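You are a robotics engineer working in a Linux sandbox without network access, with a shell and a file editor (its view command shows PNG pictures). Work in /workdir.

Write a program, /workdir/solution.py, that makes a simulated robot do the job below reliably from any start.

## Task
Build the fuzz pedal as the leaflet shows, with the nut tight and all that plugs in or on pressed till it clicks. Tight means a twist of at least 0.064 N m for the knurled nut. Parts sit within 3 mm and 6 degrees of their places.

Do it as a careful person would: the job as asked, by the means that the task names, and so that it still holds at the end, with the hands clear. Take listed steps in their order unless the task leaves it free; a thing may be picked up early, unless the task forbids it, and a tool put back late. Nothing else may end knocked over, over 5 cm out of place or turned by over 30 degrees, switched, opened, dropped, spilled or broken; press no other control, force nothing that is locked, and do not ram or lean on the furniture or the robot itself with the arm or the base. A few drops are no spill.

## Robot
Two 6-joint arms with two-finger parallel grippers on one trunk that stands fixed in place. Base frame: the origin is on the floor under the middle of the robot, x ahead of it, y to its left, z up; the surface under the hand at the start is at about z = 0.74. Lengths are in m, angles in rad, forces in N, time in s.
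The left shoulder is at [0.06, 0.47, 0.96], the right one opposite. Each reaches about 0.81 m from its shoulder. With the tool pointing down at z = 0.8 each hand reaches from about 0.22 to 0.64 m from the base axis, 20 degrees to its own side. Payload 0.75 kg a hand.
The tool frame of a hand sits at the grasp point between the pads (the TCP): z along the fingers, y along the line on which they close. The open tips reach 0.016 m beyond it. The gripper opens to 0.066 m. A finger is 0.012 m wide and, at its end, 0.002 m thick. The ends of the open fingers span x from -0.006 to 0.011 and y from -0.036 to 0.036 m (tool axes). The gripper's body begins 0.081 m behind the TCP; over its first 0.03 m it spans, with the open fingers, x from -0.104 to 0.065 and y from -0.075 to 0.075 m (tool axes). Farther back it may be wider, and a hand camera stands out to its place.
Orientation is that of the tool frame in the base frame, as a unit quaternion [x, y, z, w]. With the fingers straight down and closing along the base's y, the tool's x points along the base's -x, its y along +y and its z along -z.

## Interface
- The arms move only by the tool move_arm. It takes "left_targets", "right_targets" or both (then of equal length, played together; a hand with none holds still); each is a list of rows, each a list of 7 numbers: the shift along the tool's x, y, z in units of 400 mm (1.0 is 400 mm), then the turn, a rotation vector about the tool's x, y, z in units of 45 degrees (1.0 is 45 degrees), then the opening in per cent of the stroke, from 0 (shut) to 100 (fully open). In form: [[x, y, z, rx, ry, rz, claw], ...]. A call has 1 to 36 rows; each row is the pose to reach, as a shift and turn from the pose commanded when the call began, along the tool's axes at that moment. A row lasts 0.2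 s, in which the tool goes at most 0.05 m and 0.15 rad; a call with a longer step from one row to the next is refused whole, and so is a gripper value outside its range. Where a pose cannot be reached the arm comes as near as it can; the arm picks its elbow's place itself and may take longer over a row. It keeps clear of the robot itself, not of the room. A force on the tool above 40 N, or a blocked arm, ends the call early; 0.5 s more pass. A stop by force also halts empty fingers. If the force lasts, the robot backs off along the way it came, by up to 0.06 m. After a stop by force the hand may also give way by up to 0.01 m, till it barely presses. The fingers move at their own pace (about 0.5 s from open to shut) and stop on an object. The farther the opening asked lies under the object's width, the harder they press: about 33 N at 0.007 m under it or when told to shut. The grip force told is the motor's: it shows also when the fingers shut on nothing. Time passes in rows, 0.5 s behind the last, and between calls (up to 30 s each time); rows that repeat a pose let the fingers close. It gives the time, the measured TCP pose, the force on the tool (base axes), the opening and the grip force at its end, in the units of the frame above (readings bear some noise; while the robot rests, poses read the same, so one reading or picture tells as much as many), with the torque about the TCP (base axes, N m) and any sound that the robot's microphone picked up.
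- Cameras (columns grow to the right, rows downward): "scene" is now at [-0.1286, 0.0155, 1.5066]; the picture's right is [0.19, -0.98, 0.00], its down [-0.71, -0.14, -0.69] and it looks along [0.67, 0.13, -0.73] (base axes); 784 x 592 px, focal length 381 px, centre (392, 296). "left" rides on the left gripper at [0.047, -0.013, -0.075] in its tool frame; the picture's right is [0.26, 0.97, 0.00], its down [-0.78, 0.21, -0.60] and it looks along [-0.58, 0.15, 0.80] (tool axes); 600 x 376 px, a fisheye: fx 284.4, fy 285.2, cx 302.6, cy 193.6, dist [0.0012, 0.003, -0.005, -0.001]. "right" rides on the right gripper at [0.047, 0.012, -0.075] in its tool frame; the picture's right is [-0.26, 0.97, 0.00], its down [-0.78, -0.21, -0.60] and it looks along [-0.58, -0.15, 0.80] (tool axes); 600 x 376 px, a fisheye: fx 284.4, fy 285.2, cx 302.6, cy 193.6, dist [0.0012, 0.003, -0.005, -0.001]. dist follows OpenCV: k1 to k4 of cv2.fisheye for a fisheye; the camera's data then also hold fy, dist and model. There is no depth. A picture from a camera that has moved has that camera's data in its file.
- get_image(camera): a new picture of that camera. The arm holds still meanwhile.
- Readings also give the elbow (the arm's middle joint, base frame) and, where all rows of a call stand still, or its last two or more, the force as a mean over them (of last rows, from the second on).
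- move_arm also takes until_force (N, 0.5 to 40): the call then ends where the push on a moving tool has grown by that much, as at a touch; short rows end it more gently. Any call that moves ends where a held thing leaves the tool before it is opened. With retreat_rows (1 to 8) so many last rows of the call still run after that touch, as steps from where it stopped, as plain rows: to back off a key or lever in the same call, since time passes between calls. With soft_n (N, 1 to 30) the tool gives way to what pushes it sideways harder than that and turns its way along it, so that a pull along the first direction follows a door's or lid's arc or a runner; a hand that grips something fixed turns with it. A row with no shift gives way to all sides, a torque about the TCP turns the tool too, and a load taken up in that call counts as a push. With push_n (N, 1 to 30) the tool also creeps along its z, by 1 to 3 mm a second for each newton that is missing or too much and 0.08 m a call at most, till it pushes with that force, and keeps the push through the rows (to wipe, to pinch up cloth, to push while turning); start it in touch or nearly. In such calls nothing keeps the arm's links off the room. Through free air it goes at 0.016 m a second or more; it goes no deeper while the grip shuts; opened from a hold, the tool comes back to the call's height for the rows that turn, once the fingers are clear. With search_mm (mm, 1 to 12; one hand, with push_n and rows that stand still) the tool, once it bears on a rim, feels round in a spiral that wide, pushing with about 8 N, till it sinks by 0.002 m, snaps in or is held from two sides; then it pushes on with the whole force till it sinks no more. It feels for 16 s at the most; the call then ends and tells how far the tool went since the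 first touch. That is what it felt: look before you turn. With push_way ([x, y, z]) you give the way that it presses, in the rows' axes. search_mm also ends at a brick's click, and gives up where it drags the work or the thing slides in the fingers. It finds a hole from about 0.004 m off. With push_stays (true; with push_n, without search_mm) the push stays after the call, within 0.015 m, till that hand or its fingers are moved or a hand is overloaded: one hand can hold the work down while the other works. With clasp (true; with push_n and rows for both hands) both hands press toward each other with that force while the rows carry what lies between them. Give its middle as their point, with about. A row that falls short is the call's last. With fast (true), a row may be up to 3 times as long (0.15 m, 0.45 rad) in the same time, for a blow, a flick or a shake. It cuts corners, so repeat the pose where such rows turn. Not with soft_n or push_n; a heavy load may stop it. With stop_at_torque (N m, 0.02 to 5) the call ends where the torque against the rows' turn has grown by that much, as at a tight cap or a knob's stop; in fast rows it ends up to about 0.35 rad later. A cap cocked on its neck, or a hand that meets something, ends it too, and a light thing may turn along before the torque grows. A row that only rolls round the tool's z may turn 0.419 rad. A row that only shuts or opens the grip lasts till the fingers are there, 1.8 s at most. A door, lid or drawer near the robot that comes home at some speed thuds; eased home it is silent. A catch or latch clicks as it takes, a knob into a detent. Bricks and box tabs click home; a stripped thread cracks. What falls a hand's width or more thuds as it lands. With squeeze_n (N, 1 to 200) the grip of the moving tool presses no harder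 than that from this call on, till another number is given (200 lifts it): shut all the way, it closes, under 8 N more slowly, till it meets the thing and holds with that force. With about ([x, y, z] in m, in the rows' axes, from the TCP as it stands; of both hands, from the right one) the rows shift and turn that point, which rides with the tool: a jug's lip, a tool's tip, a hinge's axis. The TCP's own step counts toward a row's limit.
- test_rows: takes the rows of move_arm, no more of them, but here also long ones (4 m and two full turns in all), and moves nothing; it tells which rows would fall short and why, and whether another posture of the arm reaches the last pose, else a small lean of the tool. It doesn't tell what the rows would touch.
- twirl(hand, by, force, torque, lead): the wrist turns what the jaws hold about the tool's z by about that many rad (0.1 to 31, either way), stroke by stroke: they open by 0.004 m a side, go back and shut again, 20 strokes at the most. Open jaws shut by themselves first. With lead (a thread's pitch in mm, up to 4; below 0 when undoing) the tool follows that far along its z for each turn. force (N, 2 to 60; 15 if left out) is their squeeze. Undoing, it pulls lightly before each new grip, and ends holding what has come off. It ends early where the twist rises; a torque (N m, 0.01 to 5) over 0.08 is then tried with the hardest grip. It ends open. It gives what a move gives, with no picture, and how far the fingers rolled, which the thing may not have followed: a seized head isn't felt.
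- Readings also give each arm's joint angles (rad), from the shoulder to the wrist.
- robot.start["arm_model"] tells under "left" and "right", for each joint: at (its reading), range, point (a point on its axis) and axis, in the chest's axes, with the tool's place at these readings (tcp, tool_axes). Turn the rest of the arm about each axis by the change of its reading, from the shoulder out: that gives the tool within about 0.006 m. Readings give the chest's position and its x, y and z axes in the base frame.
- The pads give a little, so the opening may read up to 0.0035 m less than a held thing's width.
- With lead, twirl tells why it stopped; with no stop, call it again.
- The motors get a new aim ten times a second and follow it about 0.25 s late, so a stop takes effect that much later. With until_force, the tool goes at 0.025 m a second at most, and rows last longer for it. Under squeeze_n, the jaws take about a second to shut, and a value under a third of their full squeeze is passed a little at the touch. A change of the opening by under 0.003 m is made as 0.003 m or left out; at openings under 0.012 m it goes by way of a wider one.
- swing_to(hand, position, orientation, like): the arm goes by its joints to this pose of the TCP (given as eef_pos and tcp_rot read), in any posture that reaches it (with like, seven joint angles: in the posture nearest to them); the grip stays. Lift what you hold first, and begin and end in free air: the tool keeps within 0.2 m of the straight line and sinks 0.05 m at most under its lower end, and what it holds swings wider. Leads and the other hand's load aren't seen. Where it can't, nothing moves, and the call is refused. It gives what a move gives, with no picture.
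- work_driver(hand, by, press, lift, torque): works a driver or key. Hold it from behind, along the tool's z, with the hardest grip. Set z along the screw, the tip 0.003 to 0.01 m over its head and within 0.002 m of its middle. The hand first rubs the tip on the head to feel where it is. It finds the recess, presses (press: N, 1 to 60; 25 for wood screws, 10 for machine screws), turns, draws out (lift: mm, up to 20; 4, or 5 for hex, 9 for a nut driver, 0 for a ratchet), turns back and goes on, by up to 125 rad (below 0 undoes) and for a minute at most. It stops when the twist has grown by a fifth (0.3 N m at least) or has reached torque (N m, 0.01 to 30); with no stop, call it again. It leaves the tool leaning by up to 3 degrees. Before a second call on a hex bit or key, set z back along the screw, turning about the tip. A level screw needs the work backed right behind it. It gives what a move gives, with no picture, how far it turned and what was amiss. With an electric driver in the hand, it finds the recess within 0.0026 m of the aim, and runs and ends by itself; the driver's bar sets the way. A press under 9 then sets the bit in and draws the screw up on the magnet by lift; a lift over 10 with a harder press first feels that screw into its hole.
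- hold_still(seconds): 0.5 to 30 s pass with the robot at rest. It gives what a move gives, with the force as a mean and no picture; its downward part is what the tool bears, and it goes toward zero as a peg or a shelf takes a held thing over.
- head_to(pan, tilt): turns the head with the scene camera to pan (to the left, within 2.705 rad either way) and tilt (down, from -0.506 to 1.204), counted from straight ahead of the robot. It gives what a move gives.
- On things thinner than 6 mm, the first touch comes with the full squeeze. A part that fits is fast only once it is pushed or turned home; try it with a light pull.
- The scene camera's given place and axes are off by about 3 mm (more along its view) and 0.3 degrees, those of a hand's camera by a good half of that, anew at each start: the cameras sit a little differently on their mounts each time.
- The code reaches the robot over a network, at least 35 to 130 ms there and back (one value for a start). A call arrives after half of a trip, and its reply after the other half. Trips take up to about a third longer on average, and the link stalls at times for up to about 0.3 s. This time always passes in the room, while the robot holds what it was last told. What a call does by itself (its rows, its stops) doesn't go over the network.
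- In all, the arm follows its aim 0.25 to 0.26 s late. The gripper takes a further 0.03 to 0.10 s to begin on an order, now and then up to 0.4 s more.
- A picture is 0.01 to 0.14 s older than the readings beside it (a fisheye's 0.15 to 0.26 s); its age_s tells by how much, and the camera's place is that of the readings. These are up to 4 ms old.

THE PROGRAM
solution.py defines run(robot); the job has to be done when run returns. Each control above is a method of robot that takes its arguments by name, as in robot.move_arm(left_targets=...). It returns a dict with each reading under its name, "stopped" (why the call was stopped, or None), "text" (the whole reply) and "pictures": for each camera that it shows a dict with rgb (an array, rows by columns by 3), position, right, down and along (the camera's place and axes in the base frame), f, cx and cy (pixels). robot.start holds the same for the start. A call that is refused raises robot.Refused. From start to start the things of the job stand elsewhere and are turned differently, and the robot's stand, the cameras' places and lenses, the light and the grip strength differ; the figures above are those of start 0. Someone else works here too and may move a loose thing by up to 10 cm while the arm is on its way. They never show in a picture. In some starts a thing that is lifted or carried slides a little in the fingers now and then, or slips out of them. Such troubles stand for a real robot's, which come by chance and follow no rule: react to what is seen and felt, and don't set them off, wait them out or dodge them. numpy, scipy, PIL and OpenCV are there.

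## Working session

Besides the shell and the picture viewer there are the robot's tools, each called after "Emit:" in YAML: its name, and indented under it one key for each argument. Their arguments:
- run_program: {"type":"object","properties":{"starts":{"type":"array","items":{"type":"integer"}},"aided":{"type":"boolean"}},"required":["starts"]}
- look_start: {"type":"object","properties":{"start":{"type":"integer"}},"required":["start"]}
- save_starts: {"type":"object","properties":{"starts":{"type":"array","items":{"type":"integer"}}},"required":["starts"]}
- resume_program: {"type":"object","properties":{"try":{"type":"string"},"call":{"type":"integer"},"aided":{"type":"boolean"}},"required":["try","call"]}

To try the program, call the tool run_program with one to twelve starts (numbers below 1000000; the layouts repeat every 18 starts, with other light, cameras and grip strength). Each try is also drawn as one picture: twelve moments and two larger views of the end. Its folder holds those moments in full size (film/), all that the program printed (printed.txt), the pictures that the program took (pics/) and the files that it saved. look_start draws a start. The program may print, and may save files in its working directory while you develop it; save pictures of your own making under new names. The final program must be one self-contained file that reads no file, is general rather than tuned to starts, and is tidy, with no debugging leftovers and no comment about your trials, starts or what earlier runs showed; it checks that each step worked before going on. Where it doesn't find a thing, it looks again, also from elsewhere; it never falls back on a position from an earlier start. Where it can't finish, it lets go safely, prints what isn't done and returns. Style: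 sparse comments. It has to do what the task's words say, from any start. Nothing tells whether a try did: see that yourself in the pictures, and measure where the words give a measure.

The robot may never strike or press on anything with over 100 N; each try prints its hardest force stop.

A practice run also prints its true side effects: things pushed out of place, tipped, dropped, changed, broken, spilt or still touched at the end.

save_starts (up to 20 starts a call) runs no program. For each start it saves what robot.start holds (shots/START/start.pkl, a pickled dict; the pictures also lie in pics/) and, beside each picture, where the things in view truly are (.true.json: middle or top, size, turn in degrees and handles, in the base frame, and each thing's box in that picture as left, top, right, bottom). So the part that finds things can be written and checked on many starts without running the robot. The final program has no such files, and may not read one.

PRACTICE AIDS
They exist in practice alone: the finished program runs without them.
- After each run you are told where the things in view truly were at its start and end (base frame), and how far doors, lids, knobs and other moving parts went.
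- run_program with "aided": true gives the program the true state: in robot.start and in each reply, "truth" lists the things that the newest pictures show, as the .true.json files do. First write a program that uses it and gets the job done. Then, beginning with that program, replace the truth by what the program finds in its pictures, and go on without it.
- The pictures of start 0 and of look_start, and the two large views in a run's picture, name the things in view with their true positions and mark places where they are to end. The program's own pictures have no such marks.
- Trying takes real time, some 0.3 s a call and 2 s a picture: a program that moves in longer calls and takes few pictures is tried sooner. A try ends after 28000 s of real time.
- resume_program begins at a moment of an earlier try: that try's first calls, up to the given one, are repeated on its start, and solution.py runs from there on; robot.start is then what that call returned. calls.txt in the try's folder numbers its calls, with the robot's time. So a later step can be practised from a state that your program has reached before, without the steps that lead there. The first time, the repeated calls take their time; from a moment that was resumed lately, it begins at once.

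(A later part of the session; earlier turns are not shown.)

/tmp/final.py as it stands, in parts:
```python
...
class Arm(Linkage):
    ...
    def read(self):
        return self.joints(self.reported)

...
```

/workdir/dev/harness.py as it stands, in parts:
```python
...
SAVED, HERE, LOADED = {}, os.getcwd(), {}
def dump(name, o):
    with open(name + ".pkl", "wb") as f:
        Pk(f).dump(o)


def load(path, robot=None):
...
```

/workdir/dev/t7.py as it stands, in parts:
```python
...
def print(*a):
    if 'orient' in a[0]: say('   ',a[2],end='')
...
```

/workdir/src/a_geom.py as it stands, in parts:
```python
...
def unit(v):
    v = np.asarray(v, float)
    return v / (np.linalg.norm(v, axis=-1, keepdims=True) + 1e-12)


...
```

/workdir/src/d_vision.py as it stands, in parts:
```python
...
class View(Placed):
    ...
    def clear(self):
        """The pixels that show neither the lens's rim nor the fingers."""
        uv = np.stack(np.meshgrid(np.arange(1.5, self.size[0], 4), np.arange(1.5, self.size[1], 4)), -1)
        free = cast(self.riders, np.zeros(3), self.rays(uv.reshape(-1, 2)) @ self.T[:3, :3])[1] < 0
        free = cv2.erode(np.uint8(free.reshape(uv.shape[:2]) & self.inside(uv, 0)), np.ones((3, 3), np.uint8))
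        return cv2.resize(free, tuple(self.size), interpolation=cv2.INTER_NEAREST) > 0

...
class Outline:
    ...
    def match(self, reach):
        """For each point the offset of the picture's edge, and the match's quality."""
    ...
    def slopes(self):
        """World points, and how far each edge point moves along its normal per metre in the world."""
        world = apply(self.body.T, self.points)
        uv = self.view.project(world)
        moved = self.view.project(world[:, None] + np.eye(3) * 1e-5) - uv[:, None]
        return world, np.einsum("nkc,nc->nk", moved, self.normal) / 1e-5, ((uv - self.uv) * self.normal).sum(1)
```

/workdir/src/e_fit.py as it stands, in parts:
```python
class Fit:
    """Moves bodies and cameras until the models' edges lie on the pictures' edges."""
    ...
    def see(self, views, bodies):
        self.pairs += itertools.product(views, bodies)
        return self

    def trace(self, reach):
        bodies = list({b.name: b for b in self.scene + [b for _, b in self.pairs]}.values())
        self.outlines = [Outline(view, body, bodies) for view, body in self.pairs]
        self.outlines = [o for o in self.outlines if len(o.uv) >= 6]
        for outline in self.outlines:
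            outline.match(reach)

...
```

```bash
cd /workdir && cp -r src src_bak9 && cat dev/build.sh dev/x8.py dev/xlib.py dev/lib.py dev/tplan.py dev/n2.py; ls runs/064_start126 runs/064_start130 | head -80; free -m
```

```text
#!/bin/bash
cd /workdir; cat src/*.py | sed 's/^    job = Job(robot)$/    job = start(robot)/' > solution.py; cat dev/harness.py "${1:-dev/x8.py}" >> solution.py; python3 -m py_compile solution.py && wc -l solution.py
LAST = None


def start(robot):
    return Job(Tap(robot))


def finish(job):
    say(f"fitted {len(job.fitted)} unlatched {job.unlatched} pops {job.sounds.count('pop')} tight {job.tight} real {time.time() - T0:.0f}")
import numpy as np, cv2, pickle, time
from scipy.spatial.transform import Rotation as Rot
def rv(v): return Rot.from_rotvec(v).as_matrix()
def logR(R): return Rot.from_matrix(R).as_rotvec()
def unit(v): v=np.asarray(v,float); return v/np.linalg.norm(v)
DOWN=np.diag([-1.,1,-1])
def Rz(a): return rv([0,0,a])
def Ry(a): return rv([0,a,0])
def Rx(a): return rv([a,0,0])
D=np.pi/180
class X:
    def __init__(s,robot):
        s.r=robot; s.last=robot.start; s.log=[]; s.n=0
        s.grip={h:100. for h in('left','right')}
        s.cmd={h:s.pose(h) for h in('left','right')}
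    def pose(s,h):
        return np.array(s.last[h+'_eef_pos'],float),Rot.from_quat(s.last[h+'_tcp_rot']).as_matrix()
    def call(s,name,**k):
        out=getattr(s.r,name)(**k)
        s.last={**s.last,**out}
        s.log.append((name,k,{a:b for a,b in out.items() if a!='pictures'},{h:s.cmd[h] for h in s.cmd}))
        return out
    def move(s,h,p,R,grip=None,v=0.04,w=0.13,hold=0,**k):
        if grip is not None: s.grip[h]=grip
        out=None
        while True:
            p0,R0=s.cmd[h]
            d=R0.T@(np.asarray(p)-p0); r=logR(R0.T@R)
            n=max(1,int(np.ceil(max(np.linalg.norm(d)/v,np.linalg.norm(r)/w))))
            m=min(n,30)
            rows=[[*(d*i/n/0.4),*(r*i/n/(np.pi/4)),s.grip[h]] for i in range(1,m+1)]
            rows+=[rows[-1]]*hold
            s.cmd[h]=(p0+R0@d*m/n,R0@rv(r*m/n))
            out=s.call('move_arm',**{h+'_targets':[[float(a) for a in x] for x in rows]},**k)
            if m==n or out['stopped']: return out
    def pic(s,c):
        out=s.call('get_image',camera=c)
        p=out['pictures'][c]
        s.log.append(('pic',c,p,{a:b for a,b in s.last.items() if a!='pictures'}))
        return p
    def save(s,name='log.pkl'): pickle.dump(s.log,open(name,'wb'))
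    def rep(s,h,tag=''):
        p,R=s.pose(h); c,C=s.cmd[h]
        print(tag,h,'p',p.round(4),'err mm',((p-c)*1000).round(1),'rot',(logR(R@C.T)/D).round(2),'F',s.last[h+'_ft_force'],'gap',s.last[h+'_finger_gap'],'q',s.last[h+'_joint angles'],s.last['stopped'])
SIDE={'left':-1.,'right':1.}
TL=np.array([[0,0,1.],[0,1,0],[-1,0,0]])
QLO=np.array([-3.054,-1.815,0.035,-3.054,-1.8326,-3.054]); QHI=np.array([3.054,1.2217,3.1067,3.054,2.199,3.054])
L1=np.hypot(.06,.3); A1=np.arctan2(.06,.3)
def shoulder(h): return np.array([0.06,-0.47*SIDE[h],0.96])
def fk(h,q):
    s=SIDE[h]; R=Rz(s*q[0])@Ry(q[1]); p=shoulder(h)+R@[.06,0,.3]
    R=R@Ry(q[2]-np.pi/2); p=p+R@[.3,0,0]
    R=R@Rx(s*q[3])@Ry(q[4])@Rx(s*q[5])
    return p+R@[.1997,0,0],R@TL
def ik(h,p,R,ref=None):
    s=SIDE[h]; w=p-R[:,2]*.1997-shoulder(h); r=np.hypot(w[0],w[1]); d=np.linalg.norm(w)
    if d>L1+.3-1e-5: return None
    hd=np.arctan2(w[1],w[0])
    q1=np.arctan2(r,w[2])-np.arccos((L1**2+d*d-.09)/(2*L1*d))-A1
    q2=np.arccos((d*d-L1**2-.09)/(2*L1*.3))+A1
    M=(Rz(hd)@Ry(q1+q2-np.pi/2)).T@R@TL.T
    out=[]
    for g in(1,-1):
        b=g*np.arccos(np.clip(M[0,0],-1,1)); a=np.arctan2(g*M[1,0],-g*M[2,0]); c=np.arctan2(g*M[0,1],g*M[0,2])
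        out.append(np.array([s*hd,q1,q2,s*a,b,s*c]))
    if ref is None: return out[0]
    return min(out,key=lambda q:np.abs(q-ref).sum())
def ok(q,m=0.03): return q is not None and (q>QLO+m).all() and (q<QHI-m).all() and q[2]>0.35
def q6(r,h): return np.array(r[h+'_joint angles'])[[0,1,3,4,5,6]]
CAMP={'left':np.array([0.047,-0.013,-0.075]),'right':np.array([0.047,0.012,-0.075])}
def camR(h):
    s=1 if h=='left' else -1
    r=unit([0.26*s,0.97,0]); a=unit([-0.58,0.15*s,0.8]); return np.array([r,np.cross(a,r),a]).T
HULL=np.array([[x,y,z] for x in(-.006,.011) for y in(-.037,.037) for z in(.016,)]+[[x,y,z] for x in(-.035,.035) for y in(-.075,.075) for z in(-.081,-.11)]+[[-.104,y,z] for y in(-.025,.025) for z in(-.081,-.12)]+[[.065,y,z] for y in(-.03,.03) for z in(-.07,-.1)])
def jmove(x,h,q,grip=None,v=0.04,w=0.13,hold=0):
    if grip is not None: x.grip[h]=grip
    q0=ik(h,*x.cmd[h],ref=q6(x.last,h))
    P=[fk(h,q0+(q-q0)*t) for t in np.linspace(0,1,21)]
    dl=max(np.linalg.norm(P[i+1][0]-P[i][0]) for i in range(20))*20; da=max(np.linalg.norm(logR(P[i][1].T@P[i+1][1])) for i in range(20))*20
    n=max(1,int(np.ceil(max(dl/v,da/w))))
    P=[fk(h,q0+(q-q0)*(i+1)/n) for i in range(n)]
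    P+=[P[-1]]*hold
    for i in range(0,len(P),18):
        p0,R0=x.cmd[h]; C=P[i:i+18]
        rows=[[*map(float,R0.T@(p-p0)/.4),*map(float,logR(R0.T@R)/(np.pi/4)),x.grip[h]] for p,R in C]
        x.cmd[h]=C[-1]
        out=x.call('move_arm',**{h+'_targets':rows})
        if out['stopped'] or 'out of reach' in out['text']: print('!!',out['stopped'],[l for l in out['text'].split('\n') if 'reach' in l])
    return out
def viewq(h,P,a0,dist,qn,floor=0.78,plane=None,wq=0.05):
    rng=np.random.default_rng(0); best=None
    for i in range(1500):
        a=unit(a0+rng.normal(size=3)*rng.choice([0.05,0.2,0.4]))
        r=unit(np.cross(rng.normal(size=3),a)); R=np.array([r,np.cross(a,r),a]).T@camR(h).T
        p=P-a*dist-R@CAMP[h]
        H=p+HULL@R.T
        if H[:,2].min()<floor: continue
        if plane is not None and ((H-plane[0])@plane[1]).min()<0.025: continue
        q=ik(h,p,R)
        if not ok(q) or q[4]<0.25 or abs(q[3])>1.5: continue
        c=np.linalg.norm(a-a0)+wq*np.abs(q-qn).sum()
        if best is None or c<best[0]: best=(c,q)
    return None if best is None else best[1]
def goto(x,h,q,zs=0.88):
    q0=ik(h,*x.cmd[h],ref=q6(x.last,h))
    low=min((lambda p,R:(p+HULL@R.T)[:,2].min())(*fk(h,q0+(q-q0)*t)) for t in np.linspace(0,1,21))
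    ends=min((lambda p,R:(p+HULL@R.T)[:,2].min())(*fk(h,k)) for k in(q0,q))
    if low<min(ends-0.003,0.82) or np.abs(q-q0)[3:].max()>0.8:
        u=np.array([0,-0.25,0.1,0,0,0])
        jmove(x,h,q0+u); jmove(x,h,q+u)
    jmove(x,h,q,hold=1)
exec(open('/workdir/dev/pl.py').read())
print=say
def show(views,body,scene,tag):
    out=[]
    for v in views:
        o=Outline(v,body,scene+[body])
        if len(o.uv): o.match(1.5)
        s=float(np.clip(260*.42*np.linalg.norm(body.centre-v.T[:3,3])/285/max(body.model.radius,.022),.6,3))
        out.append(text(draw(v,[o],s,(v.project(body.centre),260,260)),tag))
    return (out+[out[0]*0]*3)[:3]
def case(views,name,place,scene,part=None):
    t=time.time(); score,body=find_lost(views,name,part or KIT[name],np.array(place),scene,[],False)
    say(name,round(score,2),round(time.time()-t,1),'s',body and (body.centre,body.T[2,:3],body.perched))
    return show(views[-3:],body,scene,f'{name} {score:.2f}') if body else []
def seek_at(run,k): return load(glob.glob(f'/workdir/runs/{run}*')[0]+f'/seek{k}.pkl')
def mark(v,place,w=400):
    im=np.ascontiguousarray(v.raw[:,:,::-1]); cv2.circle(im,tuple(int(x) for x in v.project(place)),14,(0,0,255),1)
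    return cv2.resize(im,(w,int(w*376/600)))
def job_with(run,k):
    job=job_at(run); n=noted(run,k); job.bench.bodies={b.name:b for b in n[3]+n[2]}; return job,n[2][0]
exec(open('/workdir/dev/L2.py').read())
def layout(n):
    B=Bench(); TT,O=pickle.load(open('/workdir/cache/benches.pkl','rb'))[n]
    for k,T in TT.items(): B.bodies[k]=Body(k,KIT[k].model if k in KIT else STANDS[k.split()[0]],T)
    B.mark_out(); A=[Linkage(h,NOM[h]) for h in HANDS]
    for a in A: a.offsets=O[a.hand]
    return B,Planner(B,A)
def desc(m):
    a,b=m.body.T@m.grasp,m.goal@m.grasp; t=lambda T:angle_between(T[:3,2],-UP)/DEG
    return f"{m.arm.hand[0]}{t(a):.0f}>{t(b):.0f}"+(f"~{m.spare*1e3:.0f}" if m.spare<.01 else '')
def why(P,b):
    o=grasps(b,P.parts[b.name].holds,pi); tools=np.array([t for t,_,_ in o]); r=[]
    for a in P.arms:
        e=ease(a,tools); ok=np.nonzero(e>-np.inf)[0]; tk=[i for i in ok if P.taking(b,tools[i],o[i][1])[0]]
        r.append(f"{a.hand[0]} reach {len(ok)} take {len(tk)} tilts {sorted({round(angle_between(-tools[i][:3,2],b.T[:3,2])/DEG) for i in tk})}")
    return f"FAIL{b.centre[:2]} up {b.T[2,2]:.1f} gap {P.bench.gap_round(b)*1e3:.0f} far {P.bench.far:.2f} {r} spots {len(P.spots(b))}"
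if __name__=='__main__':
  for n in map(int,sys.argv[1:]):
    B,P=layout(n); out=[]; t0=time.time(); moves=0
    try:
        for i in range(6):
            m=P.workplace()[1]
            if not m: break
            out.append(m.body.name+' '+desc(m)); B.bodies[m.body.name]=settled(m.body.at(m.goal)); moves+=1
            if m.body.name=="base": break
    except Stuck as e: print(n,e,time.time()-t0,out); continue
    t1=time.time()
    for k in ORDER:
        if k in B.bodies:
            o=[]
            for i in range(5):
                b=B.bodies[k]; m=P.boldly(lambda: P.fitting(b) or P.staging(b)); moves+=1
                if not m: o.append(why(P,b)); break
                o.append(desc(m)+(f'!{B.daring*1e3:.0f}' if B.daring else ''))
                if m.fits: break
                B.bodies[k]=settled(b.at(m.goal))
            else: o.append('FAIL loop')
            if 'FAIL' in o[-1] or '!' in o[0] or k in('washer','board') or os.environ.get('ALL'): out.append('| '+k+' '+','.join(o))
        P.assemble(ORDER[:ORDER.index(k)+1]); B.bodies.pop(k,None)
    print(n,P.builder.hand,B.bodies['base'].T[:2,3],'moves',moves,f'{t1-t0:.0f}s {time.time()-t1:.0f}s',*out,flush=True)
exec(open('/workdir/dev/notes.py').read().split("if __name__")[0])
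ims=[]
for a in sys.argv[2:]:
    if '_' in a: run=glob.glob(f'/workdir/runs/{a}*')[0].split('/')[-1]; continue
    ims.append(panel(run,int(a.rstrip('p')),0,int(sys.argv[1]),a.endswith('p')))
sheet(ims,1600//int(sys.argv[1]))
runs/064_start126:
calls.txt
ck59.pkl
film
film.png
im0000.png
log.pkl
log.txt
pics
printed.txt
solution.py

runs/064_start130:
calls.txt
ck113.pkl
ck181.pkl
ck263.pkl
ck302.pkl
ck325.pkl
ck348.pkl
ck399.pkl
ck439.pkl
ck483.pkl
ck535.pkl
ck59.pkl
ck591.pkl
ck713.pkl
ck73.pkl
ck797.pkl
film
film.png
im0000.png
im0001.png
im0002.png
im0003.png
im0004.png
im0005.png
im0006.png
im0007.png
im0008.png
im0009.png
im0010.png
im0011.png
im0012.png
im0013.png
im0014.png
im0015.png
im0016.png
im0017.png
im0018.png
im0019.png
im0020.png
im0021.png
im0022.png
im0023.png
im0024.png
im0025.png
im0026.png
im0027.png
im0028.png
im0029.png
im0030.png
im0031.png
im0032.png
im0033.png
im0034.png
im0035.png
im0036.png
im0037.png
im0038.png
im0039.png
im0040.png
im0041.png
im0042.png
im0043.png
im0044.png
im0045.png
im0046.png
im0047.png
im0048.png
               total        used        free      shared  buff/cache   available
Mem:            3984         418        2996          13         858        3566
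Swap:              0           0           0
```

```bash
cd /workdir && cat dev/harness.py dev/pl.py dev/L2.py dev/notes.py; cat runs/064_start126/printed.txt; tail -3 runs/064_start126/calls.txt; cat runs/064_start126/log.txt | tail -5; ls -la --time-style=full-iso runs/064_start126
```

```text
# ================= development harness =================
import pickle, os, time, io
np.set_printoptions(precision=2, suppress=True, linewidth=200)
BORING = ("left_", "right_", "chest", "head", "time_s", "left joints", "right joints")


say = print
if "draw" not in globals():
    LOGFILE = open("log.txt", "w", buffering=1)

    def print(*a):
        say(*a, file=LOGFILE)


class Tap:
    def __init__(self, robot):
        self.__dict__.update(robot=robot, start=robot.start, count=0, Refused=robot.Refused, quiet=False)

    def __getattr__(self, name):
        def call(**kw):
            self.count += 1
            r = getattr(self.robot, name)(**kw)
            if name == "get_image": TRUTH[:] = r.get("truth", [])
            extra = [l for l in r["text"].split("\n") if l and not l.startswith(BORING) and (name != "get_image" or "heard" in l)]
            if extra:
                print(f"   [{self.count} {name}]", " | ".join(extra))
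            return r
        return call


class Pk(pickle.Pickler):
    def persistent_id(self, o):
        if isinstance(o, Tap): return ("robot",)
        if isinstance(o, type) and globals().get(o.__name__) is o and o.__module__ == __name__: return ("class", o.__name__)
        if isinstance(o, Model):
            for k, p in KIT.items():
                if p.model is o: return ("kit", k)
            for k, m in FINGERS.items():
                if m is o: return ("finger", k)
        if isinstance(o, np.ndarray) and o.ndim == 3 and o.dtype == np.uint8:
            if id(o) not in SAVED:
                SAVED[id(o)] = o, f"{HERE}/im{len(SAVED):04d}.png"
                cv2.imwrite(SAVED[id(o)][1], o[:, :, ::-1])
            return ("im", SAVED[id(o)][1])
        return None

    def reducer_override(self, o):
        if isinstance(o, View):
            return object.__new__, (View,), {k: v for k, v in o.__dict__.items() if k not in ("look", "clear")}
        if type(o).__module__ == __name__ and not isinstance(o, (type, Exception)) and hasattr(o, "__dict__"):
            return object.__new__, (type(o),), o.__dict__
        return NotImplemented


SAVED, HERE, LOADED = {}, os.getcwd(), {}


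def dump(name, o):
    with open(name + ".pkl", "wb") as f:
        Pk(f).dump(o)


def load(path, robot=None):
    class Un(pickle.Unpickler):
        def persistent_load(self, k):
            if k[0] == "robot": return robot
            if k[0] == "class": return globals()[k[1]]
            if k[0] == "kit": return KIT[k[1]].model
            if k[0] == "finger": return FINGERS[k[1]]
            f = k[1] if os.path.exists(k[1]) else os.path.join(os.path.dirname(path), os.path.basename(k[1]))
            if f not in LOADED:
                LOADED[f] = np.ascontiguousarray(cv2.imread(f)[:, :, ::-1]); SAVED[id(LOADED[f])] = LOADED[f], f
            return LOADED[f]
    return Un(open(path, "rb")).load()


def checkpoint(job, tag=""):
    n = job.arms[0].robot.count
    dump(f"ck{n}", job)
    print(f"== checkpoint {n} {tag} t={job.arms[0].readings['time_s']} real={time.time() - T0:.0f}")


def resume(robot, path):
    tap = Tap(robot)
    tap.count = int(path.split("ck")[-1][:-4])
    return load(path, tap)


T0 = time.time()
NOTES, TRUTH = [], []


def note(tag, view, bodies, scene, score, d):
    print(f"  note {len(NOTES)} {tag} {bodies[0].name} score {score:.2f} d", d[:3] * 1e3, d[3:] / DEG)
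    NOTES.append((tag, copy.copy(view), [b.at(b.T) for b in bodies], [b.at(b.T) for b in scene], score))
    dump(f"note{len(NOTES) - 1}", NOTES[-1])
    if TRUTH: pickle.dump(TRUTH, open(f"truth{len(NOTES) - 1}.pkl", "wb"))
    NOTES[-1] = None



LOG, plain_send = [], Arm.send


def logged_send(self, aims, **options):
    text = plain_send(self, aims, **options)
    LOG.append((self.hand, self.aim_known and not options, self.aim, self.read, self.reading("ft_force"), self.reading("moment"), self.lean.copy()))
    pickle.dump(LOG, open("log.pkl", "wb"))
    return text


Arm.send = logged_send


exec(open('/workdir/dev/L2.py').read()); exec(open('/workdir/dev/harness.py').read())
def job_at(run,ck=None):
    d=glob.glob(f'/workdir/runs/{run}*')[0]
    f=f'{d}/ck{ck}.pkl' if ck else sorted(glob.glob(d+'/ck*.pkl'),key=lambda s:int(s.split('ck')[-1][:-4]))[-1]
    job=load(f); job.planner.parts.update({k:v for k,v in KIT.items() if k!='base'}); return job
def plan_view(job,extra=()):
    im=np.full((700,1000,3),235,np.uint8)
    px=lambda p:np.c_[500-p[...,1]*1100,(0.76-p[...,0])*1100].astype(np.int32)
    cv2.polylines(im,[px(job.bench.fence.points[job.bench.fence.vertices])],True,(160,160,160))
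    for b in job.bench.others()+list(extra):
        for pr in b.model.prisms:
            cv2.fillConvexPoly(im,cv2.convexHull(px(apply(b.T,pr.points))),PALETTE[pr.colour][::-1])
        cv2.putText(im,b.name,tuple(px(b.centre[None])[0]+[8,0]),0,.35,(0,0,0))
    for a in job.arms:
        for r in (.54,.6): cv2.circle(im,tuple(px(a.shoulder[None])[0]),int(r*1100),(0,0,200) if a is job.planner.builder else (200,150,0))
    return im
def noted(run,k): return load(glob.glob(f'/workdir/runs/{run}*')[0]+f'/note{k}.pkl')
def survey_of(run):
    d=glob.glob(f'/workdir/runs/{run}*')[0]
    ck=min(int(s.split('ck')[-1][:-4]) for s in glob.glob(d+'/ck*.pkl'))
    job=job_at(run,ck); L=pickle.load(open(d+'/log.pkl','rb'))[:40]; views=[]
    for a in job.arms:
        a.offsets=np.zeros(6)
        reads=[l[3] for l in L if l[0]==a.hand]
        for f in [f for f in sorted(glob.glob(f'{d}/pics/*_{a.hand}.json')) if '000_' not in f][:13]:
            p=json.load(open(f)); p['rgb']=np.ascontiguousarray(cv2.imread(f[:-4]+'png')[:,:,::-1])
            T=View(p).T; read=min(reads,key=lambda r:np.linalg.norm(a.camera(r)-T))
            views.append(a.view(p,read,STROKE))
    return job,views
def views_of(run,job,numbers):
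    d=glob.glob(f'/workdir/runs/{run}*')[0]; L=pickle.load(open(d+'/log.pkl','rb')); views=[]
    for n in numbers:
        f=[f for f in glob.glob(f'{d}/pics/{n:03d}_*.json') if 'scene' not in f and 'true' not in f][0]
        a=[a for a in job.arms if a.hand in f][0]
        p=json.load(open(f)); p['rgb']=np.ascontiguousarray(cv2.imread(f[:-4]+'png')[:,:,::-1])
        T=View(p).T; read=min([l[3] for l in L if l[0]==a.hand],key=lambda r:np.linalg.norm(a.forward(r)@NOM[a.hand]-T))
        views.append(a.view(p,read,STROKE))
    return views
import pickle,json,sys,time,os,glob
for f in sorted(glob.glob('/workdir/src/*.py')): exec(compile(open(f).read(),f,'exec'))
np.set_printoptions(precision=2,suppress=True,linewidth=200)
def draw(view,outs=(),s=3,box_=None,gamma=.8):
    im=cv2.resize((255*(np.clip(view.raw*view.balance,0,255)[:,:,::-1]/255)**gamma).astype('u1'),None,fx=s,fy=s,interpolation=cv2.INTER_CUBIC)
    for o in outs:
        if o.view is not view: continue
        for i,uv in enumerate(o.uv):
            good=o.quality[i]*np.exp(-(o.miss[i]/.9)**2)>.4 if hasattr(o,'miss') else 1
            cv2.circle(im,tuple(((uv+.5)*s*16-8).astype(int)),12,(255,255,0) if good else (255,0,255),-1,cv2.LINE_AA,4)
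    if box_ is not None:
        (cx,cy),w,h=box_; M=np.float32([[1,0,w/2-cx*s],[0,1,h/2-cy*s]]); im=cv2.warpAffine(im,M,(w,h))
    return im
def text(im,t,y=14): cv2.putText(im,t,(2,y),0,.45,(0,0,0),3); cv2.putText(im,t,(2,y),0,.45,(255,255,255)); return im
def sheet(ims,n,name='m'):
    ims=list(ims)
    while len(ims)%n: ims.append(ims[0]*0)
    cv2.imwrite(f'/workdir/pics/{name}.png',np.vstack([np.hstack(ims[i:i+n]) for i in range(0,len(ims),n)]))
def toolT(r,h): return pose(r[h+'_eef_pos'],Rotation.from_quat(r[h+'_tcp_rot']).as_matrix())
def short(n): return n.replace('pedal ','').replace('circuit ','').replace(' socket','').replace('potentiometer','pot').replace('foot ','').replace('switch washer','washer').replace('knurled ','').replace('switch topper','cap')
def truths(things):
    out={}
    for t in things:
        n=short(t['name']); k='transistor 1' if n=='transistor' else n
        if k not in KIT: continue
        R=rot_z(t['yaw']*DEG+(pi if n=='white jack' else 0))@rot_y(t['tilt']*DEG)
        T=pose(np.array(t['centre'])-R@KIT[k].model.centre,R)
        if t['tilt']==0: T[2,3]=t['foot_top_z'][0]
        out[(n,tuple(t['centre']))]=(k,T)
    return list(out.values())
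NOM={'left':pose([0.04705, -0.01248, -0.07482],rot([-0.54407, -0.41858, 1.26354])),'right':pose([0.04716, 0.01247, -0.07579],rot([-0.4485, -0.58223, 1.75981]))}
def loadsurvey(run):
    P=[x for x in pickle.load(open(f'/workdir/runs/{run}/survey.pkl','rb')) if x[0]!='scene']
    A={h:Linkage(h,NOM[h]) for h in HANDS}; V=[]; things=[]
    for c,p,r in P:
        k=sum(v.arm is A[c] for v in V)
        V.append(A[c].view(p,A[c].joints(View(p).T@inv(NOM[c])),.066*({10:.55,11:.22}.get(k,1)))); things+=r.get('truth',[])
    return A,V,truths(things)
RUNS=['008_start3','008_start6','008_start8']+[f'009_start{n}' for n in range(101,107)]
exec(open('/workdir/dev/L2.py').read()); exec(open('/workdir/dev/harness.py').read())
def panel(run,k,s=3,w=450,plain=False):
    tag,view,bodies,scene,score=load(f'/workdir/runs/{run}/note{k}.pkl')
    O=[Outline(view,b,scene+bodies) for b in bodies]
    for o in O:
        if len(o.uv): o.match(1.5)
    if s==0: s=float(np.clip(w*.42*np.linalg.norm(bodies[0].centre-view.T[:3,3])/285/max(bodies[0].model.radius,.022),.9,4))
    return text(draw(view,[] if plain else O,s,(view.project(bodies[0].centre),w,w)),f'{k} {tag} {bodies[0].name} {score:.2f}')
if __name__=='__main__':
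    run=glob.glob(f'/workdir/runs/{sys.argv[1]}*')[0].split('/')[-1]
    ks=sys.argv[2:]
    w=400 if len(ks)>6 else 520
    sheet([panel(run,int(k.rstrip('p')),0,w,k.endswith('p')) for k in ks],4 if len(ks)>6 else min(3,len(ks)))
57 94.3 s get_image
58 97.2 s move_arm
59 97.2 s get_image
{'cover': 0.75, 'board': 0.64, 'base': 0.66, 'battery': 0.56, 'cap': 0.73, 'red knob': 0.74, 'red pot': 0.71, 'blue knob': 0.81, 'blue pot': 0.73, 'yellow knob': 0.75, 'yellow pot': 0.61, 'switch': 0.51, 'transistor 1': 0.73, 'transistor 2': 0.67, 'washer': 0.75, 'white jack': 0.67, 'black jack': 0.77, 'nut': 0.58}
      orient washer [0.23 0.59 0.23 0.59]
      orient white jack [ 0.04 -0.04]
      orient black jack [-0.04 -0.  ]
== checkpoint 59 survey t=97.2 real=248
total 1784
drwxr-xr-x   4 agent agent    4096 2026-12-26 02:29:50.115202490 +0000 .
drwxr-xr-x 186 agent agent    4096 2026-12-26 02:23:46.435185104 +0000 ..
-rw-r--r--   1 agent agent    1133 1970-01-01 00:00:00.000000000 +0000 calls.txt
-rw-r--r--   1 agent agent   67301 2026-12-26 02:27:33.243195946 +0000 ck59.pkl
drwxr-xr-x   2 agent agent    4096 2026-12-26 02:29:49.487202460 +0000 film
-rw-r--r--   1 agent agent 1243352 1970-01-01 00:00:00.000000000 +0000 film.png
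-rw-r--r--   1 agent agent  337201 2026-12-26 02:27:33.243195946 +0000 im0000.png
-rw-r--r--   1 agent agent   10921 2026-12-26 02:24:24.694178269 +0000 log.pkl
-rw-r--r--   1 agent agent     475 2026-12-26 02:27:33.243195946 +0000 log.txt
drwxr-xr-x   2 agent agent    4096 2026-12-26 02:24:25.550557945 +0000 pics
-rw-r--r--   1 agent agent       0 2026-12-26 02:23:25.320264365 +0000 printed.txt
-rw-r--r--   1 agent agent  133920 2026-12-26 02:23:25.028846741 +0000 solution.py
```

```bash
cd /workdir && awk '/===== washer/,0' runs/064_start130/log.txt | grep -v "^ENTER\|^straddle\|unmoved" | cut -c1-150 | head -150
```

```text
===== washer
  note 133 locate washer score 0.82 d [ 0.16 -0.81  0.01] [0. 0. 0.]
take right washer miss [-0.41  0.2   2.15] tilt 7
gap 0.0207 0.022 32.8 miss [-0.41  0.2   2.15]
  note 134 inspect True washer score 0.39 d [-0.13 -0.11 -0.06] [ 0.06 -0.39 -0.16]
  note 135 inspect True washer score 0.41 d [0.04 0.01 0.01] [ 0.06 -0.04  0.  ]
  note 136 sight base score 0.69 d [0.93 2.09 0.74] [ 0.44 -0.06 -0.01]
      load on pedal [ 2.13  1.09 32.36  0.37 -0.12  0.37]
  note 137 inspect True washer score 0.51 d [0.06 0.04 0.01] [-0.01 -0.1   0.  ]
  note 138 sight base score 0.71 d [-0.78 -0.85 -0.39] [-0.18  0.32 -0.1 ]
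      load on pedal [-2.01  1.02 26.35  0.1   0.32  0.04]
ABOVE [ 0.08  0.39 22.27]
PECK [-0.62  0.89  6.84]
PECK [ 0.5  -0.12  6.57]
PECK [ 0.34 -0.05  6.79]
PECK [-0.51  0.61  6.59]
PECK [-0.16  0.44  6.49]
PECK [ 0.06 -1.12  6.64]
PECK [-0.42  0.51  6.58]
PECK [0.2  0.03 6.46]
PECK [ 0.17 -0.24  6.78]
PECK [-0.2   1.24  6.66]
   [634 move_arm] heard: pop
Trouble with fitting the washer: the washer does not go home
  note 139 inspect True washer score 0.49 d [0.08 0.03 0.01] [ 0.07 -0.13 -0.02]
put [-1.38 -2.32 -0.31] [-5.5 -2.8  1.8] tilt 6
let go 0.0318 0.0
  note 140 search washer score 0.68 d [ 1.06  1.83 -6.76] [0. 0. 0.]
     up [0.   0.04 1.  ] False
  note 141 search washer score 0.68 d [ 0.97  1.8  -6.64] [0. 0. 0.]
     up [-0.01 -0.05  1.  ] False
      orient washer [0.21 0.32 0.21 0.32]
  note 142 sight base score 0.54 d [-3.15  0.06 -0.09] [ 0.34 -0.35  0.14]
PUSH switch 8 [0.53 0.26 0.93] [ 0.3  1.5 12.4]
   [654 move_arm] heard: snap
PUSH switch 14 [ 0.19  0.08 -0.14] [-0.1  1.2 18.1]
  note 143 locate washer score 0.79 d [-0.21 -0.33  0.02] [0. 0. 0.]
take right washer miss [-0.29 -0.17  0.18] tilt 7
gap 0.0207 0.022 32.9 miss [-0.29 -0.17  0.18]
  note 144 inspect True washer score 0.40 d [-0.   -0.19 -0.05] [-0.15 -0.15  0.14]
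  note 145 inspect True washer score 0.43 d [-0.    0.04 -0.02] [-0.11 -0.15  0.  ]
  note 146 sight base score 0.54 d [ 1.65 -2.49  0.33] [-0.3   0.15 -0.19]
      load on pedal [ 5.86 -2.43 28.72  0.   -0.56  0.39]
  note 147 inspect True washer score 0.46 d [ 0.01 -0.01 -0.02] [-0.2  -0.16  0.03]
  note 148 sight base score 0.57 d [-0.14 -0.44 -0.41] [ 0.19 -0.06 -0.04]
      load on pedal [-3.9   1.13 30.    0.19  0.27 -0.06]
ABOVE [ 0.45  0.16 21.47]
  note 149 inspect True washer score 0.44 d [ 0.01  0.01 -0.02] [-0.19 -0.18  0.01]
  note 150 sight base score 0.56 d [ 1.56 -2.27  0.37] [-0.07  0.05  0.13]
      load on pedal [-0.2  -2.75 34.07  0.05  0.29 -0.17]
  note 151 inspect True washer score 0.46 d [ 0.03  0.   -0.02] [-0.22 -0.18 -0.01]
  note 152 sight base score 0.58 d [ 1.26 -2.29 -0.22] [-0.1  -0.17 -0.1 ]
      load on pedal [ 0.11 -2.88 27.09 -0.12 -0.09 -0.06]
ABOVE [-0.1   0.46 20.23]
  note 153 inspect True washer score 0.37 d [-0.01  0.02 -0.02] [-0.15 -0.08  0.01]
  note 154 sight base score 0.56 d [0.41 0.39 0.42] [0.21 0.13 0.15]
      load on pedal [ 1.54  1.32 32.85  0.2   0.02  0.18]
  note 155 inspect True washer score 0.39 d [ 0.02 -0.03 -0.02] [-0.2  -0.17 -0.  ]
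  note 156 sight base score 0.58 d [-0.41 -0.41 -0.68] [-0.28 -0.16 -0.16]
      load on pedal [-0.82 -2.52 29.21 -0.88 -0.01  0.09]
ABOVE [ 0.63  0.09 21.85]
  note 157 inspect True washer score 0.42 d [ 0.03 -0.03 -0.01] [-0.18 -0.18 -0.  ]
  note 158 sight base score 0.57 d [0.22 0.34 0.43] [0.18 0.18 0.07]
      load on pedal [ 1.28  0.14 33.08  0.58  0.23  0.31]
  note 159 inspect True washer score 0.42 d [ 0.04 -0.05 -0.02] [-0.23 -0.2   0.  ]
  note 160 sight base score 0.56 d [ 0.08 -1.33 -0.2 ] [-0.16 -0.04  0.03]
      load on pedal [-1.39 -1.76 29.16 -0.22  0.41  0.24]
ABOVE [-0.14 -0.16 19.38]
let go 0.0318 0.0
  note 161 sight base score 0.61 d [-0.45  0.8  -0.21] [0.05 0.07 0.04]
  note 162 check washer score 0.53 d [1.1  0.21 3.91] [ 0.6   0.27 -1.07]
== checkpoint 713 washer t=1286.3 real=1289
===== nut
  note 163 locate nut score 0.66 d [0.54 0.92 0.06] [0. 0. 0.]
take right nut miss [-1.01 -0.64  0.49] tilt 0
gap 0.0192 0.0206 33.0 miss [-1.01 -0.64  0.49]
  note 164 inspect True nut score 0.61 d [-0.84 -0.13 -0.07] [-0.05  0.13  0.31]
   slid? 0.32 0.34 [ 0.61  0.2  -0.97 -0.47  0.68  0.73]
  note 165 inspect True nut score 0.32 d [ 0.03 -0.   -0.01] [-0.02  0.01  0.02]
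  note 166 sight base score 0.42 d [0.03 0.15 0.26] [-0.1   0.24  0.07]
      load on pedal [ 5.    2.55 16.57  0.54 -0.77  0.32]
   slid? 0.27 0.3 [ 0.72  0.11 -0.97 -0.07  1.31  0.3 ]
  note 167 inspect True nut score 0.27 d [ 0.01 -0.02 -0.01] [-0.05  0.02  0.02]
  note 168 sight base score 0.53 d [-0.03 -0.12 -0.28] [ 0.14  0.24 -0.03]
      load on pedal [-2.35 -2.89 21.27 -0.12  0.47 -0.11]
AGAIN [ 1.37 -0.86 12.23]
   slid? 0.27 0.3 [ 0.66  0.1  -0.92  0.09  1.1   0.26]
  note 169 inspect True nut score 0.27 d [ 0.03 -0.01 -0.01] [-0.05  0.05  0.02]
  note 170 sight base score 0.50 d [ 0.04  0.16 -0.6 ] [-0.   -0.04  0.07]
      load on pedal [ 0.03 -1.22 24.98 -0.04  0.22  0.15]
   slid? 0.28 0.31 [ 0.65  0.15 -1.   -0.14  0.74 -1.23]
  note 171 inspect True nut score 0.28 d [ 0.02  0.01 -0.01] [-0.02 -0.01 -0.  ]
  note 172 sight base score 0.48 d [-0.31  0.    0.81] [-0.24 -0.04 -0.06]
      load on pedal [-0.54  3.16 15.94 -0.35 -0.27 -0.43]
ABOVE [-0.51 -0.71 10.73]
PECK [-0.2   1.46  7.79]
PECK [0.8  0.53 7.78]
PECK [1.77 1.42 7.23]
PECK [-0.85  2.28  7.35]
PECK [1.56 1.16 7.04]
PECK [1.54 0.25 6.96]
PECK [0.5  3.01 7.24]
PECK [-0.59  1.11  7.07]
PECK [1.27 2.05 6.64]
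PECK [-0.13  1.3   6.85]
   slid? 0.19 0.35 [ -1.12  -0.33  -0.63   1.47 -16.46   1.06]
  note 173 inspect False nut score 0.35 d [-1.12 -0.33 -0.63] [  1.47 -16.46   1.06]
SLID
  note 174 inspect True nut score 0.52 d [-0.09 -0.12 -0.06] [-0.03 -0.14 -0.02]
   slid? 0.17 0.35 [ -1.95  -0.47   0.7    2.59 -18.65   0.94]
  note 175 inspect False nut score 0.35 d [-1.95 -0.47  0.7 ] [  2.59 -18.65   0.94]
SLID
  note 176 inspect True nut score 0.52 d [-0.02 -0.05 -0.02] [ 0.  -0.2 -0. ]
   slid? 0.15 0.34 [ -0.65   0.14  -0.6    0.13 -14.61   0.72]
  note 177 inspect True nut score 0.34 d [-0.65  0.14 -0.6 ] [  0.13 -14.61   0.72]
  note 178 sight base score 0.48 d [ 1.37 -2.4   0.25] [0.61 1.14 0.4 ]
      load on pedal [  5.76  -2.59  19.82 -11.93   5.19  -0.83]
   slid? 0.17 0.36 [ -0.45   0.16  -0.75   0.18 -13.8   -0.09]
  note 179 inspect True nut score 0.36 d [-0.45  0.16 -0.75] [  0.18 -13.8   -0.09]
  note 180 sight base score 0.45 d [ 0.05 -0.46 -0.05] [-0.29 -0.39 -0.26]
      load on pedal [-0.65 -1.53 20.22 -0.01 -0.2   1.12]
AGAIN [ 0.85  1.43 15.25]
   slid? 0.2 0.38 [ -0.34   0.18  -0.93   0.06 -13.63  -0.19]
  note 181 inspect True nut score 0.38 d [-0.34  0.18 -0.93] [  0.06 -13.63  -0.19]
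  note 182 sight base score 0.46 d [-0.03 -0.2  -0.28] [-0.09 -0.09 -0.01]
      load on pedal [-0.24 -0.82 25.98 -0.22  0.1   0.11]
   slid? 0.16 0.33 [ -0.5    0.13  -0.63   0.22 -13.79  -1.47]
  note 183 inspect True nut score 0.33 d [-0.5   0.13 -0.63] [  0.22 -13.79  -1.47]
  note 184 sight base score 0.44 d [-0.02  0.61 -0.15] [ 0.12 -0.24 -0.13]
      load on pedal [ 0.67 -0.6  16.05 -0.13 -0.41  1.55]
AGAIN [-0.61  1.41 15.66]
   slid? 0.2 0.36 [ -0.35   0.21  -0.92  -0.09 -13.83  -0.69]
  note 185 inspect True nut score 0.36 d [-0.35  0.21 -0.92] [ -0.09 -13.83  -0.69]
  note 186 sight base score 0.45 d [ 0.15 -0.39  0.  ] [-0.02  0.27  0.25]
      load on pedal [ 0.88 -1.12 26.46 -0.23  0.23 -0.73]
   slid? 0.18 0.33 [ -0.43   0.14  -0.76   0.08 -13.84  -1.1 ]
  note 187 inspect True nut score 0.18 d [-0.09  0.01 -0.05] [ 0.03 -0.08 -0.01]
  note 188 sight base score 0.46 d [-0.17  0.48  0.13] [ 0.1  -0.37 -0.2 ]
      load on pedal [-0.28  0.74 12.41 13.1  -5.32 -0.66]
ABOVE [-0.67  0.03 11.68]
let go 0.03 0.0
  note 189 sight base score 0.57 d [ 0.34  0.43 -0.97] [ 0.21 -0.98  0.03]
  note 190 check nut score 0.11 d [ 0.06 -0.77  3.19] [ 0.   -0.29 -0.08]
  note 191 sight base score 0.48 d [-0.32 -1.42  0.71] [-0.22  0.19  0.07]
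  note 192 check nut score 0.50 d [-0.96 -1.47  4.53] [0.53 0.03 0.69]
== checkpoint 797 nut on t=1464.7 real=1462
  note 193 sight base score 0.43 d [-0.23  0.66 -0.25] [ 0.2  -0.28 -0.07]
  note 194 check nut score 0.15 d [-0.07  0.85  4.79] [-0.37 -0.45 -0.19]
NUT 0.0 6.0 gap 0.0 [-4.01 11.6  11.16]
Trouble with tightening the nut: the nut is not in the fingers
```

```bash
cd /workdir && python3 dev/n2.py 400 064_start130 138 142 148 156 161 162 162p 166 189 192 192p 194p
```

```text
(no output)
```

View /workdir/pics/m.png

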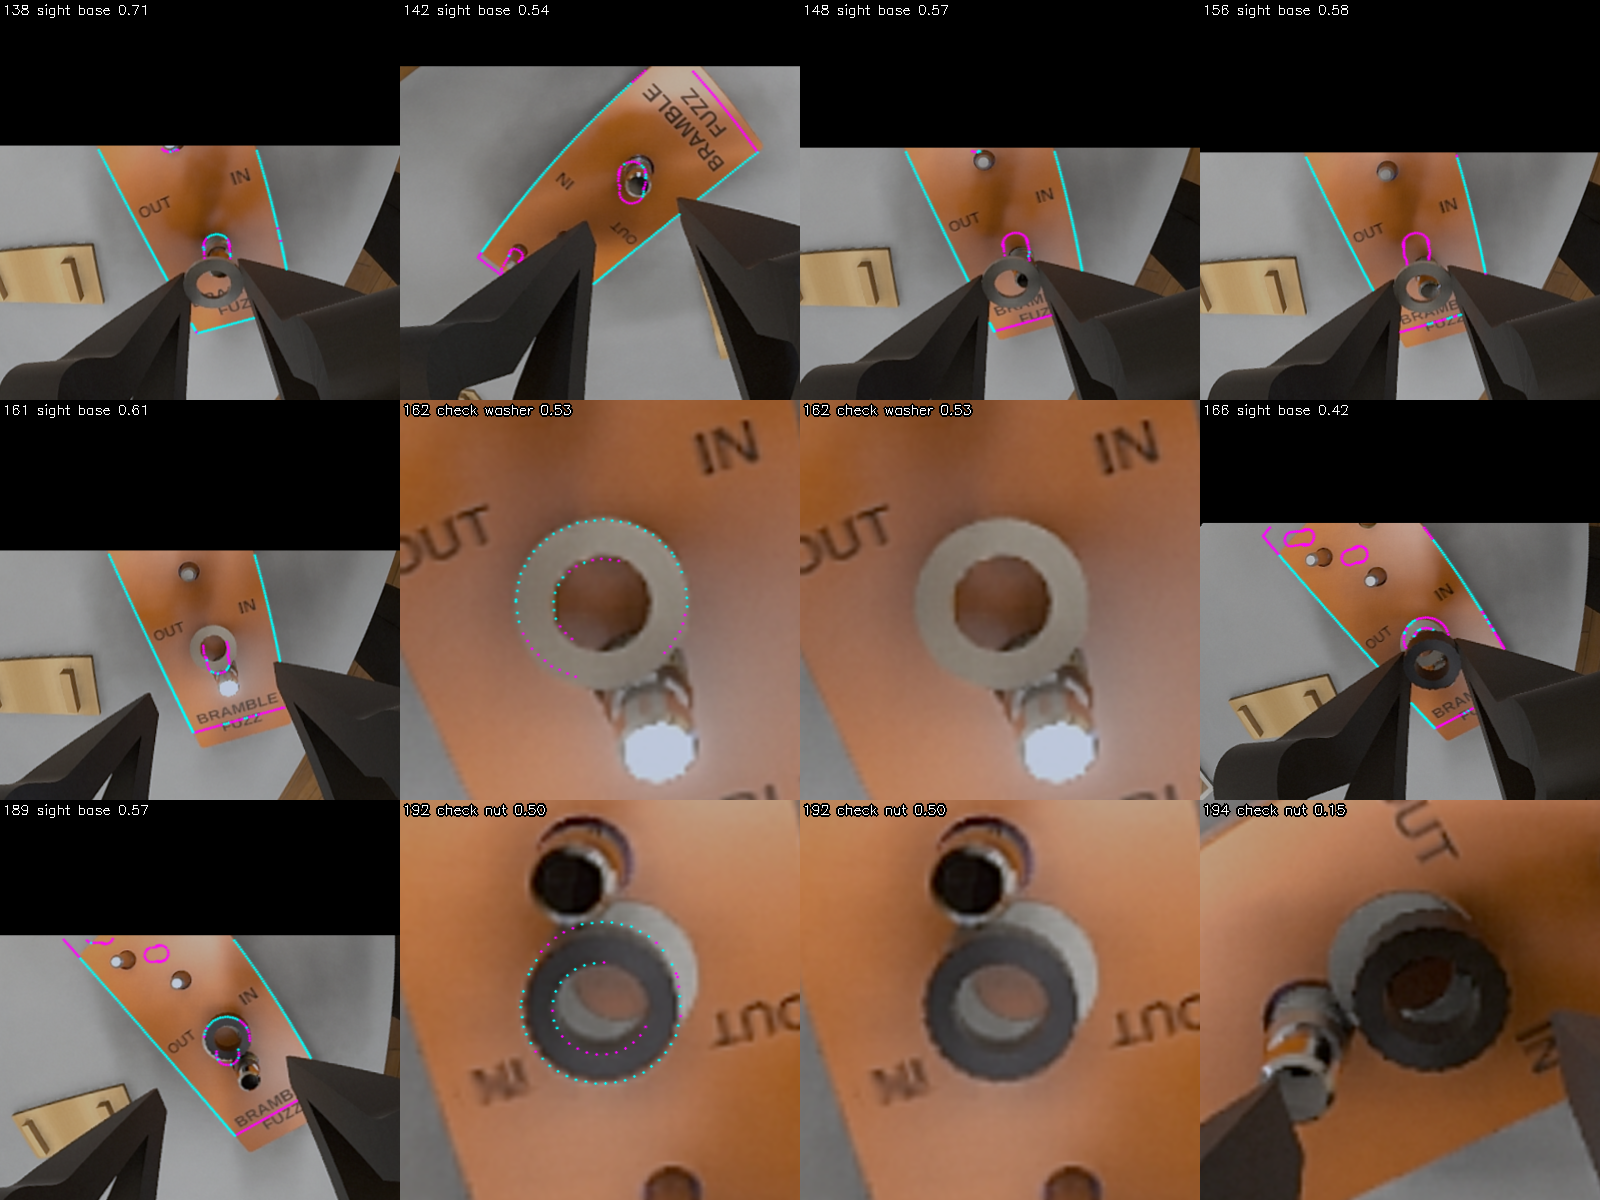

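```bash
cd /workdir && export OMP_NUM_THREADS=1 && cat > dev/ds.py <<'EOF'
exec(open('/workdir/dev/pl.py').read())
import re
def ways(outlines, body):
    out=[]
    for k in (0,1):
        good=tot=0
        for o in outlines:
            s=unit(o.slopes()[1]@body.T[:3,:2])[:,k]**2*o.trust
            good+=s@(o.quality*np.exp(-(o.miss/0.9)**2)); tot+=s.sum()
        out+=[good/(tot+4),tot]
    return out
rows=[]
for d in sys.argv[2:]:
    stage='base'
    for line in open(d+'/log.txt'):
        if line.startswith('====='): stage=line[6:].strip()
        m=re.match(r'\s+note (\d+) sight base score (\S+)',line)
        if m:
            tag,view,bodies,scene,score=load(f'{d}/note{m[1]}.pkl')
            f=Fit(scene).see([view],bodies); f.trace(1.5)
            rows.append((os.path.basename(d),int(m[1]),stage,score,*ways(f.outlines,bodies[0])))
    LOADED.clear(); SAVED.clear()
pickle.dump(rows,open(sys.argv[1],'wb'))
EOF
time (python3 dev/ds.py cache/ds1.pkl runs/064_start1{27,28,29,30,31,32,33,34,35,36,37} runs/062_start{96,97,98,99,100} & python3 dev/ds.py cache/ds2.pkl runs/061_* runs/062_start1{19,20,21,22,23,24,25}; wait)
python3 - <<'EOF'
import pickle,numpy as np
R=pickle.load(open('/workdir/cache/ds1.pkl','rb'))+pickle.load(open('/workdir/cache/ds2.pkl','rb'))
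print(len(R))
for st in dict.fromkeys(r[2] for r in R):
    a=np.array([r[3:] for r in R if r[2]==st and not (r[0].endswith('130') and r[1]>140)])
    print(f'{st:14s}',len(a),'score',np.percentile(a[:,0],[0,5,50]).round(2),'x',np.percentile(a[:,1],[0,5,50]).round(2),'y',np.percentile(a[:,3],[0,2,5,50]).round(2),'ny',np.percentile(a[:,4],[0,5,50]).round())
print([ (r[1],round(r[3],2),round(r[4],2),round(r[6],2),round(r[7])) for r in R if r[0].endswith('130') and 130<r[1]<200])
print([ (r[0][-3:],r[1],r[2],round(r[3],2),round(r[4],2),round(r[6],2),round(r[7])) for r in R if not r[0].endswith('130') and r[6]<0.22])
EOF
```

```text
2038
battery        102 score [0.62 0.65 0.7 ] x [0.58 0.61 0.66] y [0.59 0.63 0.64 0.74] ny [ 78. 105. 136.]
board          57 score [0.57 0.6  0.72] x [0.49 0.52 0.67] y [0.34 0.42 0.45 0.76] ny [35. 37. 46.]
transistor 1   98 score [0.49 0.51 0.59] x [0.41 0.5  0.6 ] y [0.44 0.47 0.51 0.58] ny [333. 344. 387.]
transistor 2   104 score [0.49 0.5  0.59] x [0.42 0.46 0.58] y [0.5  0.53 0.54 0.6 ] ny [333. 341. 389.]
black jack     106 score [0.46 0.51 0.6 ] x [0.5  0.53 0.61] y [0.38 0.46 0.49 0.57] ny [289. 336. 706.]
white jack     94 score [0.46 0.5  0.58] x [0.46 0.51 0.6 ] y [0.46 0.46 0.49 0.56] ny [367. 387. 677.]
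blue pot       90 score [0.47 0.52 0.6 ] x [0.48 0.53 0.59] y [0.44 0.48 0.5  0.58] ny [244. 261. 296.]
yellow pot     95 score [0.45 0.51 0.59] x [0.37 0.48 0.57] y [0.44 0.45 0.5  0.6 ] ny [206. 216. 234.]
red pot        87 score [0.48 0.52 0.6 ] x [0.46 0.49 0.59] y [0.46 0.48 0.5  0.62] ny [178. 182. 212.]
switch         94 score [0.43 0.49 0.54] x [0.43 0.49 0.55] y [0.38 0.43 0.45 0.52] ny [354. 393. 453.]
cover          54 score [0.36 0.43 0.57] x [0.32 0.4  0.6 ] y [0.08 0.36 0.43 0.55] ny [ 94. 120. 159.]
washer         133 score [0.45 0.56 0.69] x [0.42 0.57 0.7 ] y [0.24 0.43 0.45 0.64] ny [12. 32. 45.]
nut            455 score [0.43 0.52 0.62] x [0.37 0.49 0.65] y [0.33 0.41 0.45 0.57] ny [31. 50. 66.]
cap            106 score [0.41 0.47 0.59] x [0.35 0.45 0.64] y [0.26 0.32 0.36 0.49] ny [39. 47. 74.]
blue knob      110 score [0.35 0.44 0.59] x [0.31 0.45 0.63] y [0.28 0.31 0.33 0.44] ny [40. 41. 77.]
yellow knob    102 score [0.36 0.44 0.6 ] x [0.2  0.4  0.62] y [0.39 0.43 0.44 0.56] ny [ 42.  48. 142.]
red knob       115 score [0.48 0.49 0.59] x [0.48 0.5  0.62] y [0.37 0.42 0.46 0.54] ny [ 58.  73. 117.]
[(136, np.float64(0.69), np.float64(0.71), np.float64(0.58), 45), (138, np.float64(0.71), np.float64(0.71), np.float64(0.65), 41), (142, np.float64(0.54), np.float64(0.72), np.float64(0.04), 68), (146, np.float64(0.54), np.float64(0.68), np.float64(0.08), 43), (148, np.float64(0.57), np.float64(0.71), np.float64(0.04), 39), (150, np.float64(0.56), np.float64(0.69), np.float64(0.07), 37), (152, np.float64(0.58), np.float64(0.69), np.float64(0.15), 39), (154, np.float64(0.56), np.float64(0.69), np.float64(0.16), 45), (156, np.float64(0.58), np.float64(0.69), np.float64(0.18), 39), (158, np.float64(0.57), np.float64(0.7), np.float64(0.15), 42), (160, np.float64(0.56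), np.float64(0.69), np.float64(0.1), 38), (161, np.float64(0.61), np.float64(0.74), np.float64(0.14), 42), (166, np.float64(0.42), np.float64(0.54), np.float64(0.12), 76), (168, np.float64(0.53), np.float64(0.63), np.float64(0.17), 61), (170, np.float64(0.5), np.float64(0.6), np.float64(0.17), 64), (172, np.float64(0.48), np.float64(0.59), np.float64(0.13), 67), (178, np.float64(0.48), np.float64(0.56), np.float64(0.21), 76), (180, np.float64(0.45), np.float64(0.53), np.float64(0.19), 61), (182, np.float64(0.46), np.float64(0.54), np.float64(0.2), 64), (184, np.float64(0.44), np.float64(0.54), np.float64(0.13), 60), (186, np.float64(0.45), np.float64(0.53), np.float64(0.19), 65), (188, np.float64(0.46), np.float64(0.56), np.float64(0.1), 57), (189, np.float64(0.57), np.float64(0.68), np.float64(0.19), 61), (191, np.float64(0.48), np.float64(0.6), np.float64(0.09), 64), (193, np.float64(0.43), np.float64(0.58), np.float64(0.06), 111), (195, np.float64(0.42), np.float64(0.59), np.float64(0.05), 120), (197, np.float64(0.43), np.float64(0.59), np.float64(0.06), 120), (199, np.float64(0.43), np.float64(0.59), np.float64(0.06), 120)]
[('131', 98, 'cover', np.float64(0.39), np.float64(0.38), np.float64(0.08), 224)]
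real	0m45.995s
user	1m17.272s
sys	0m3.342s
```

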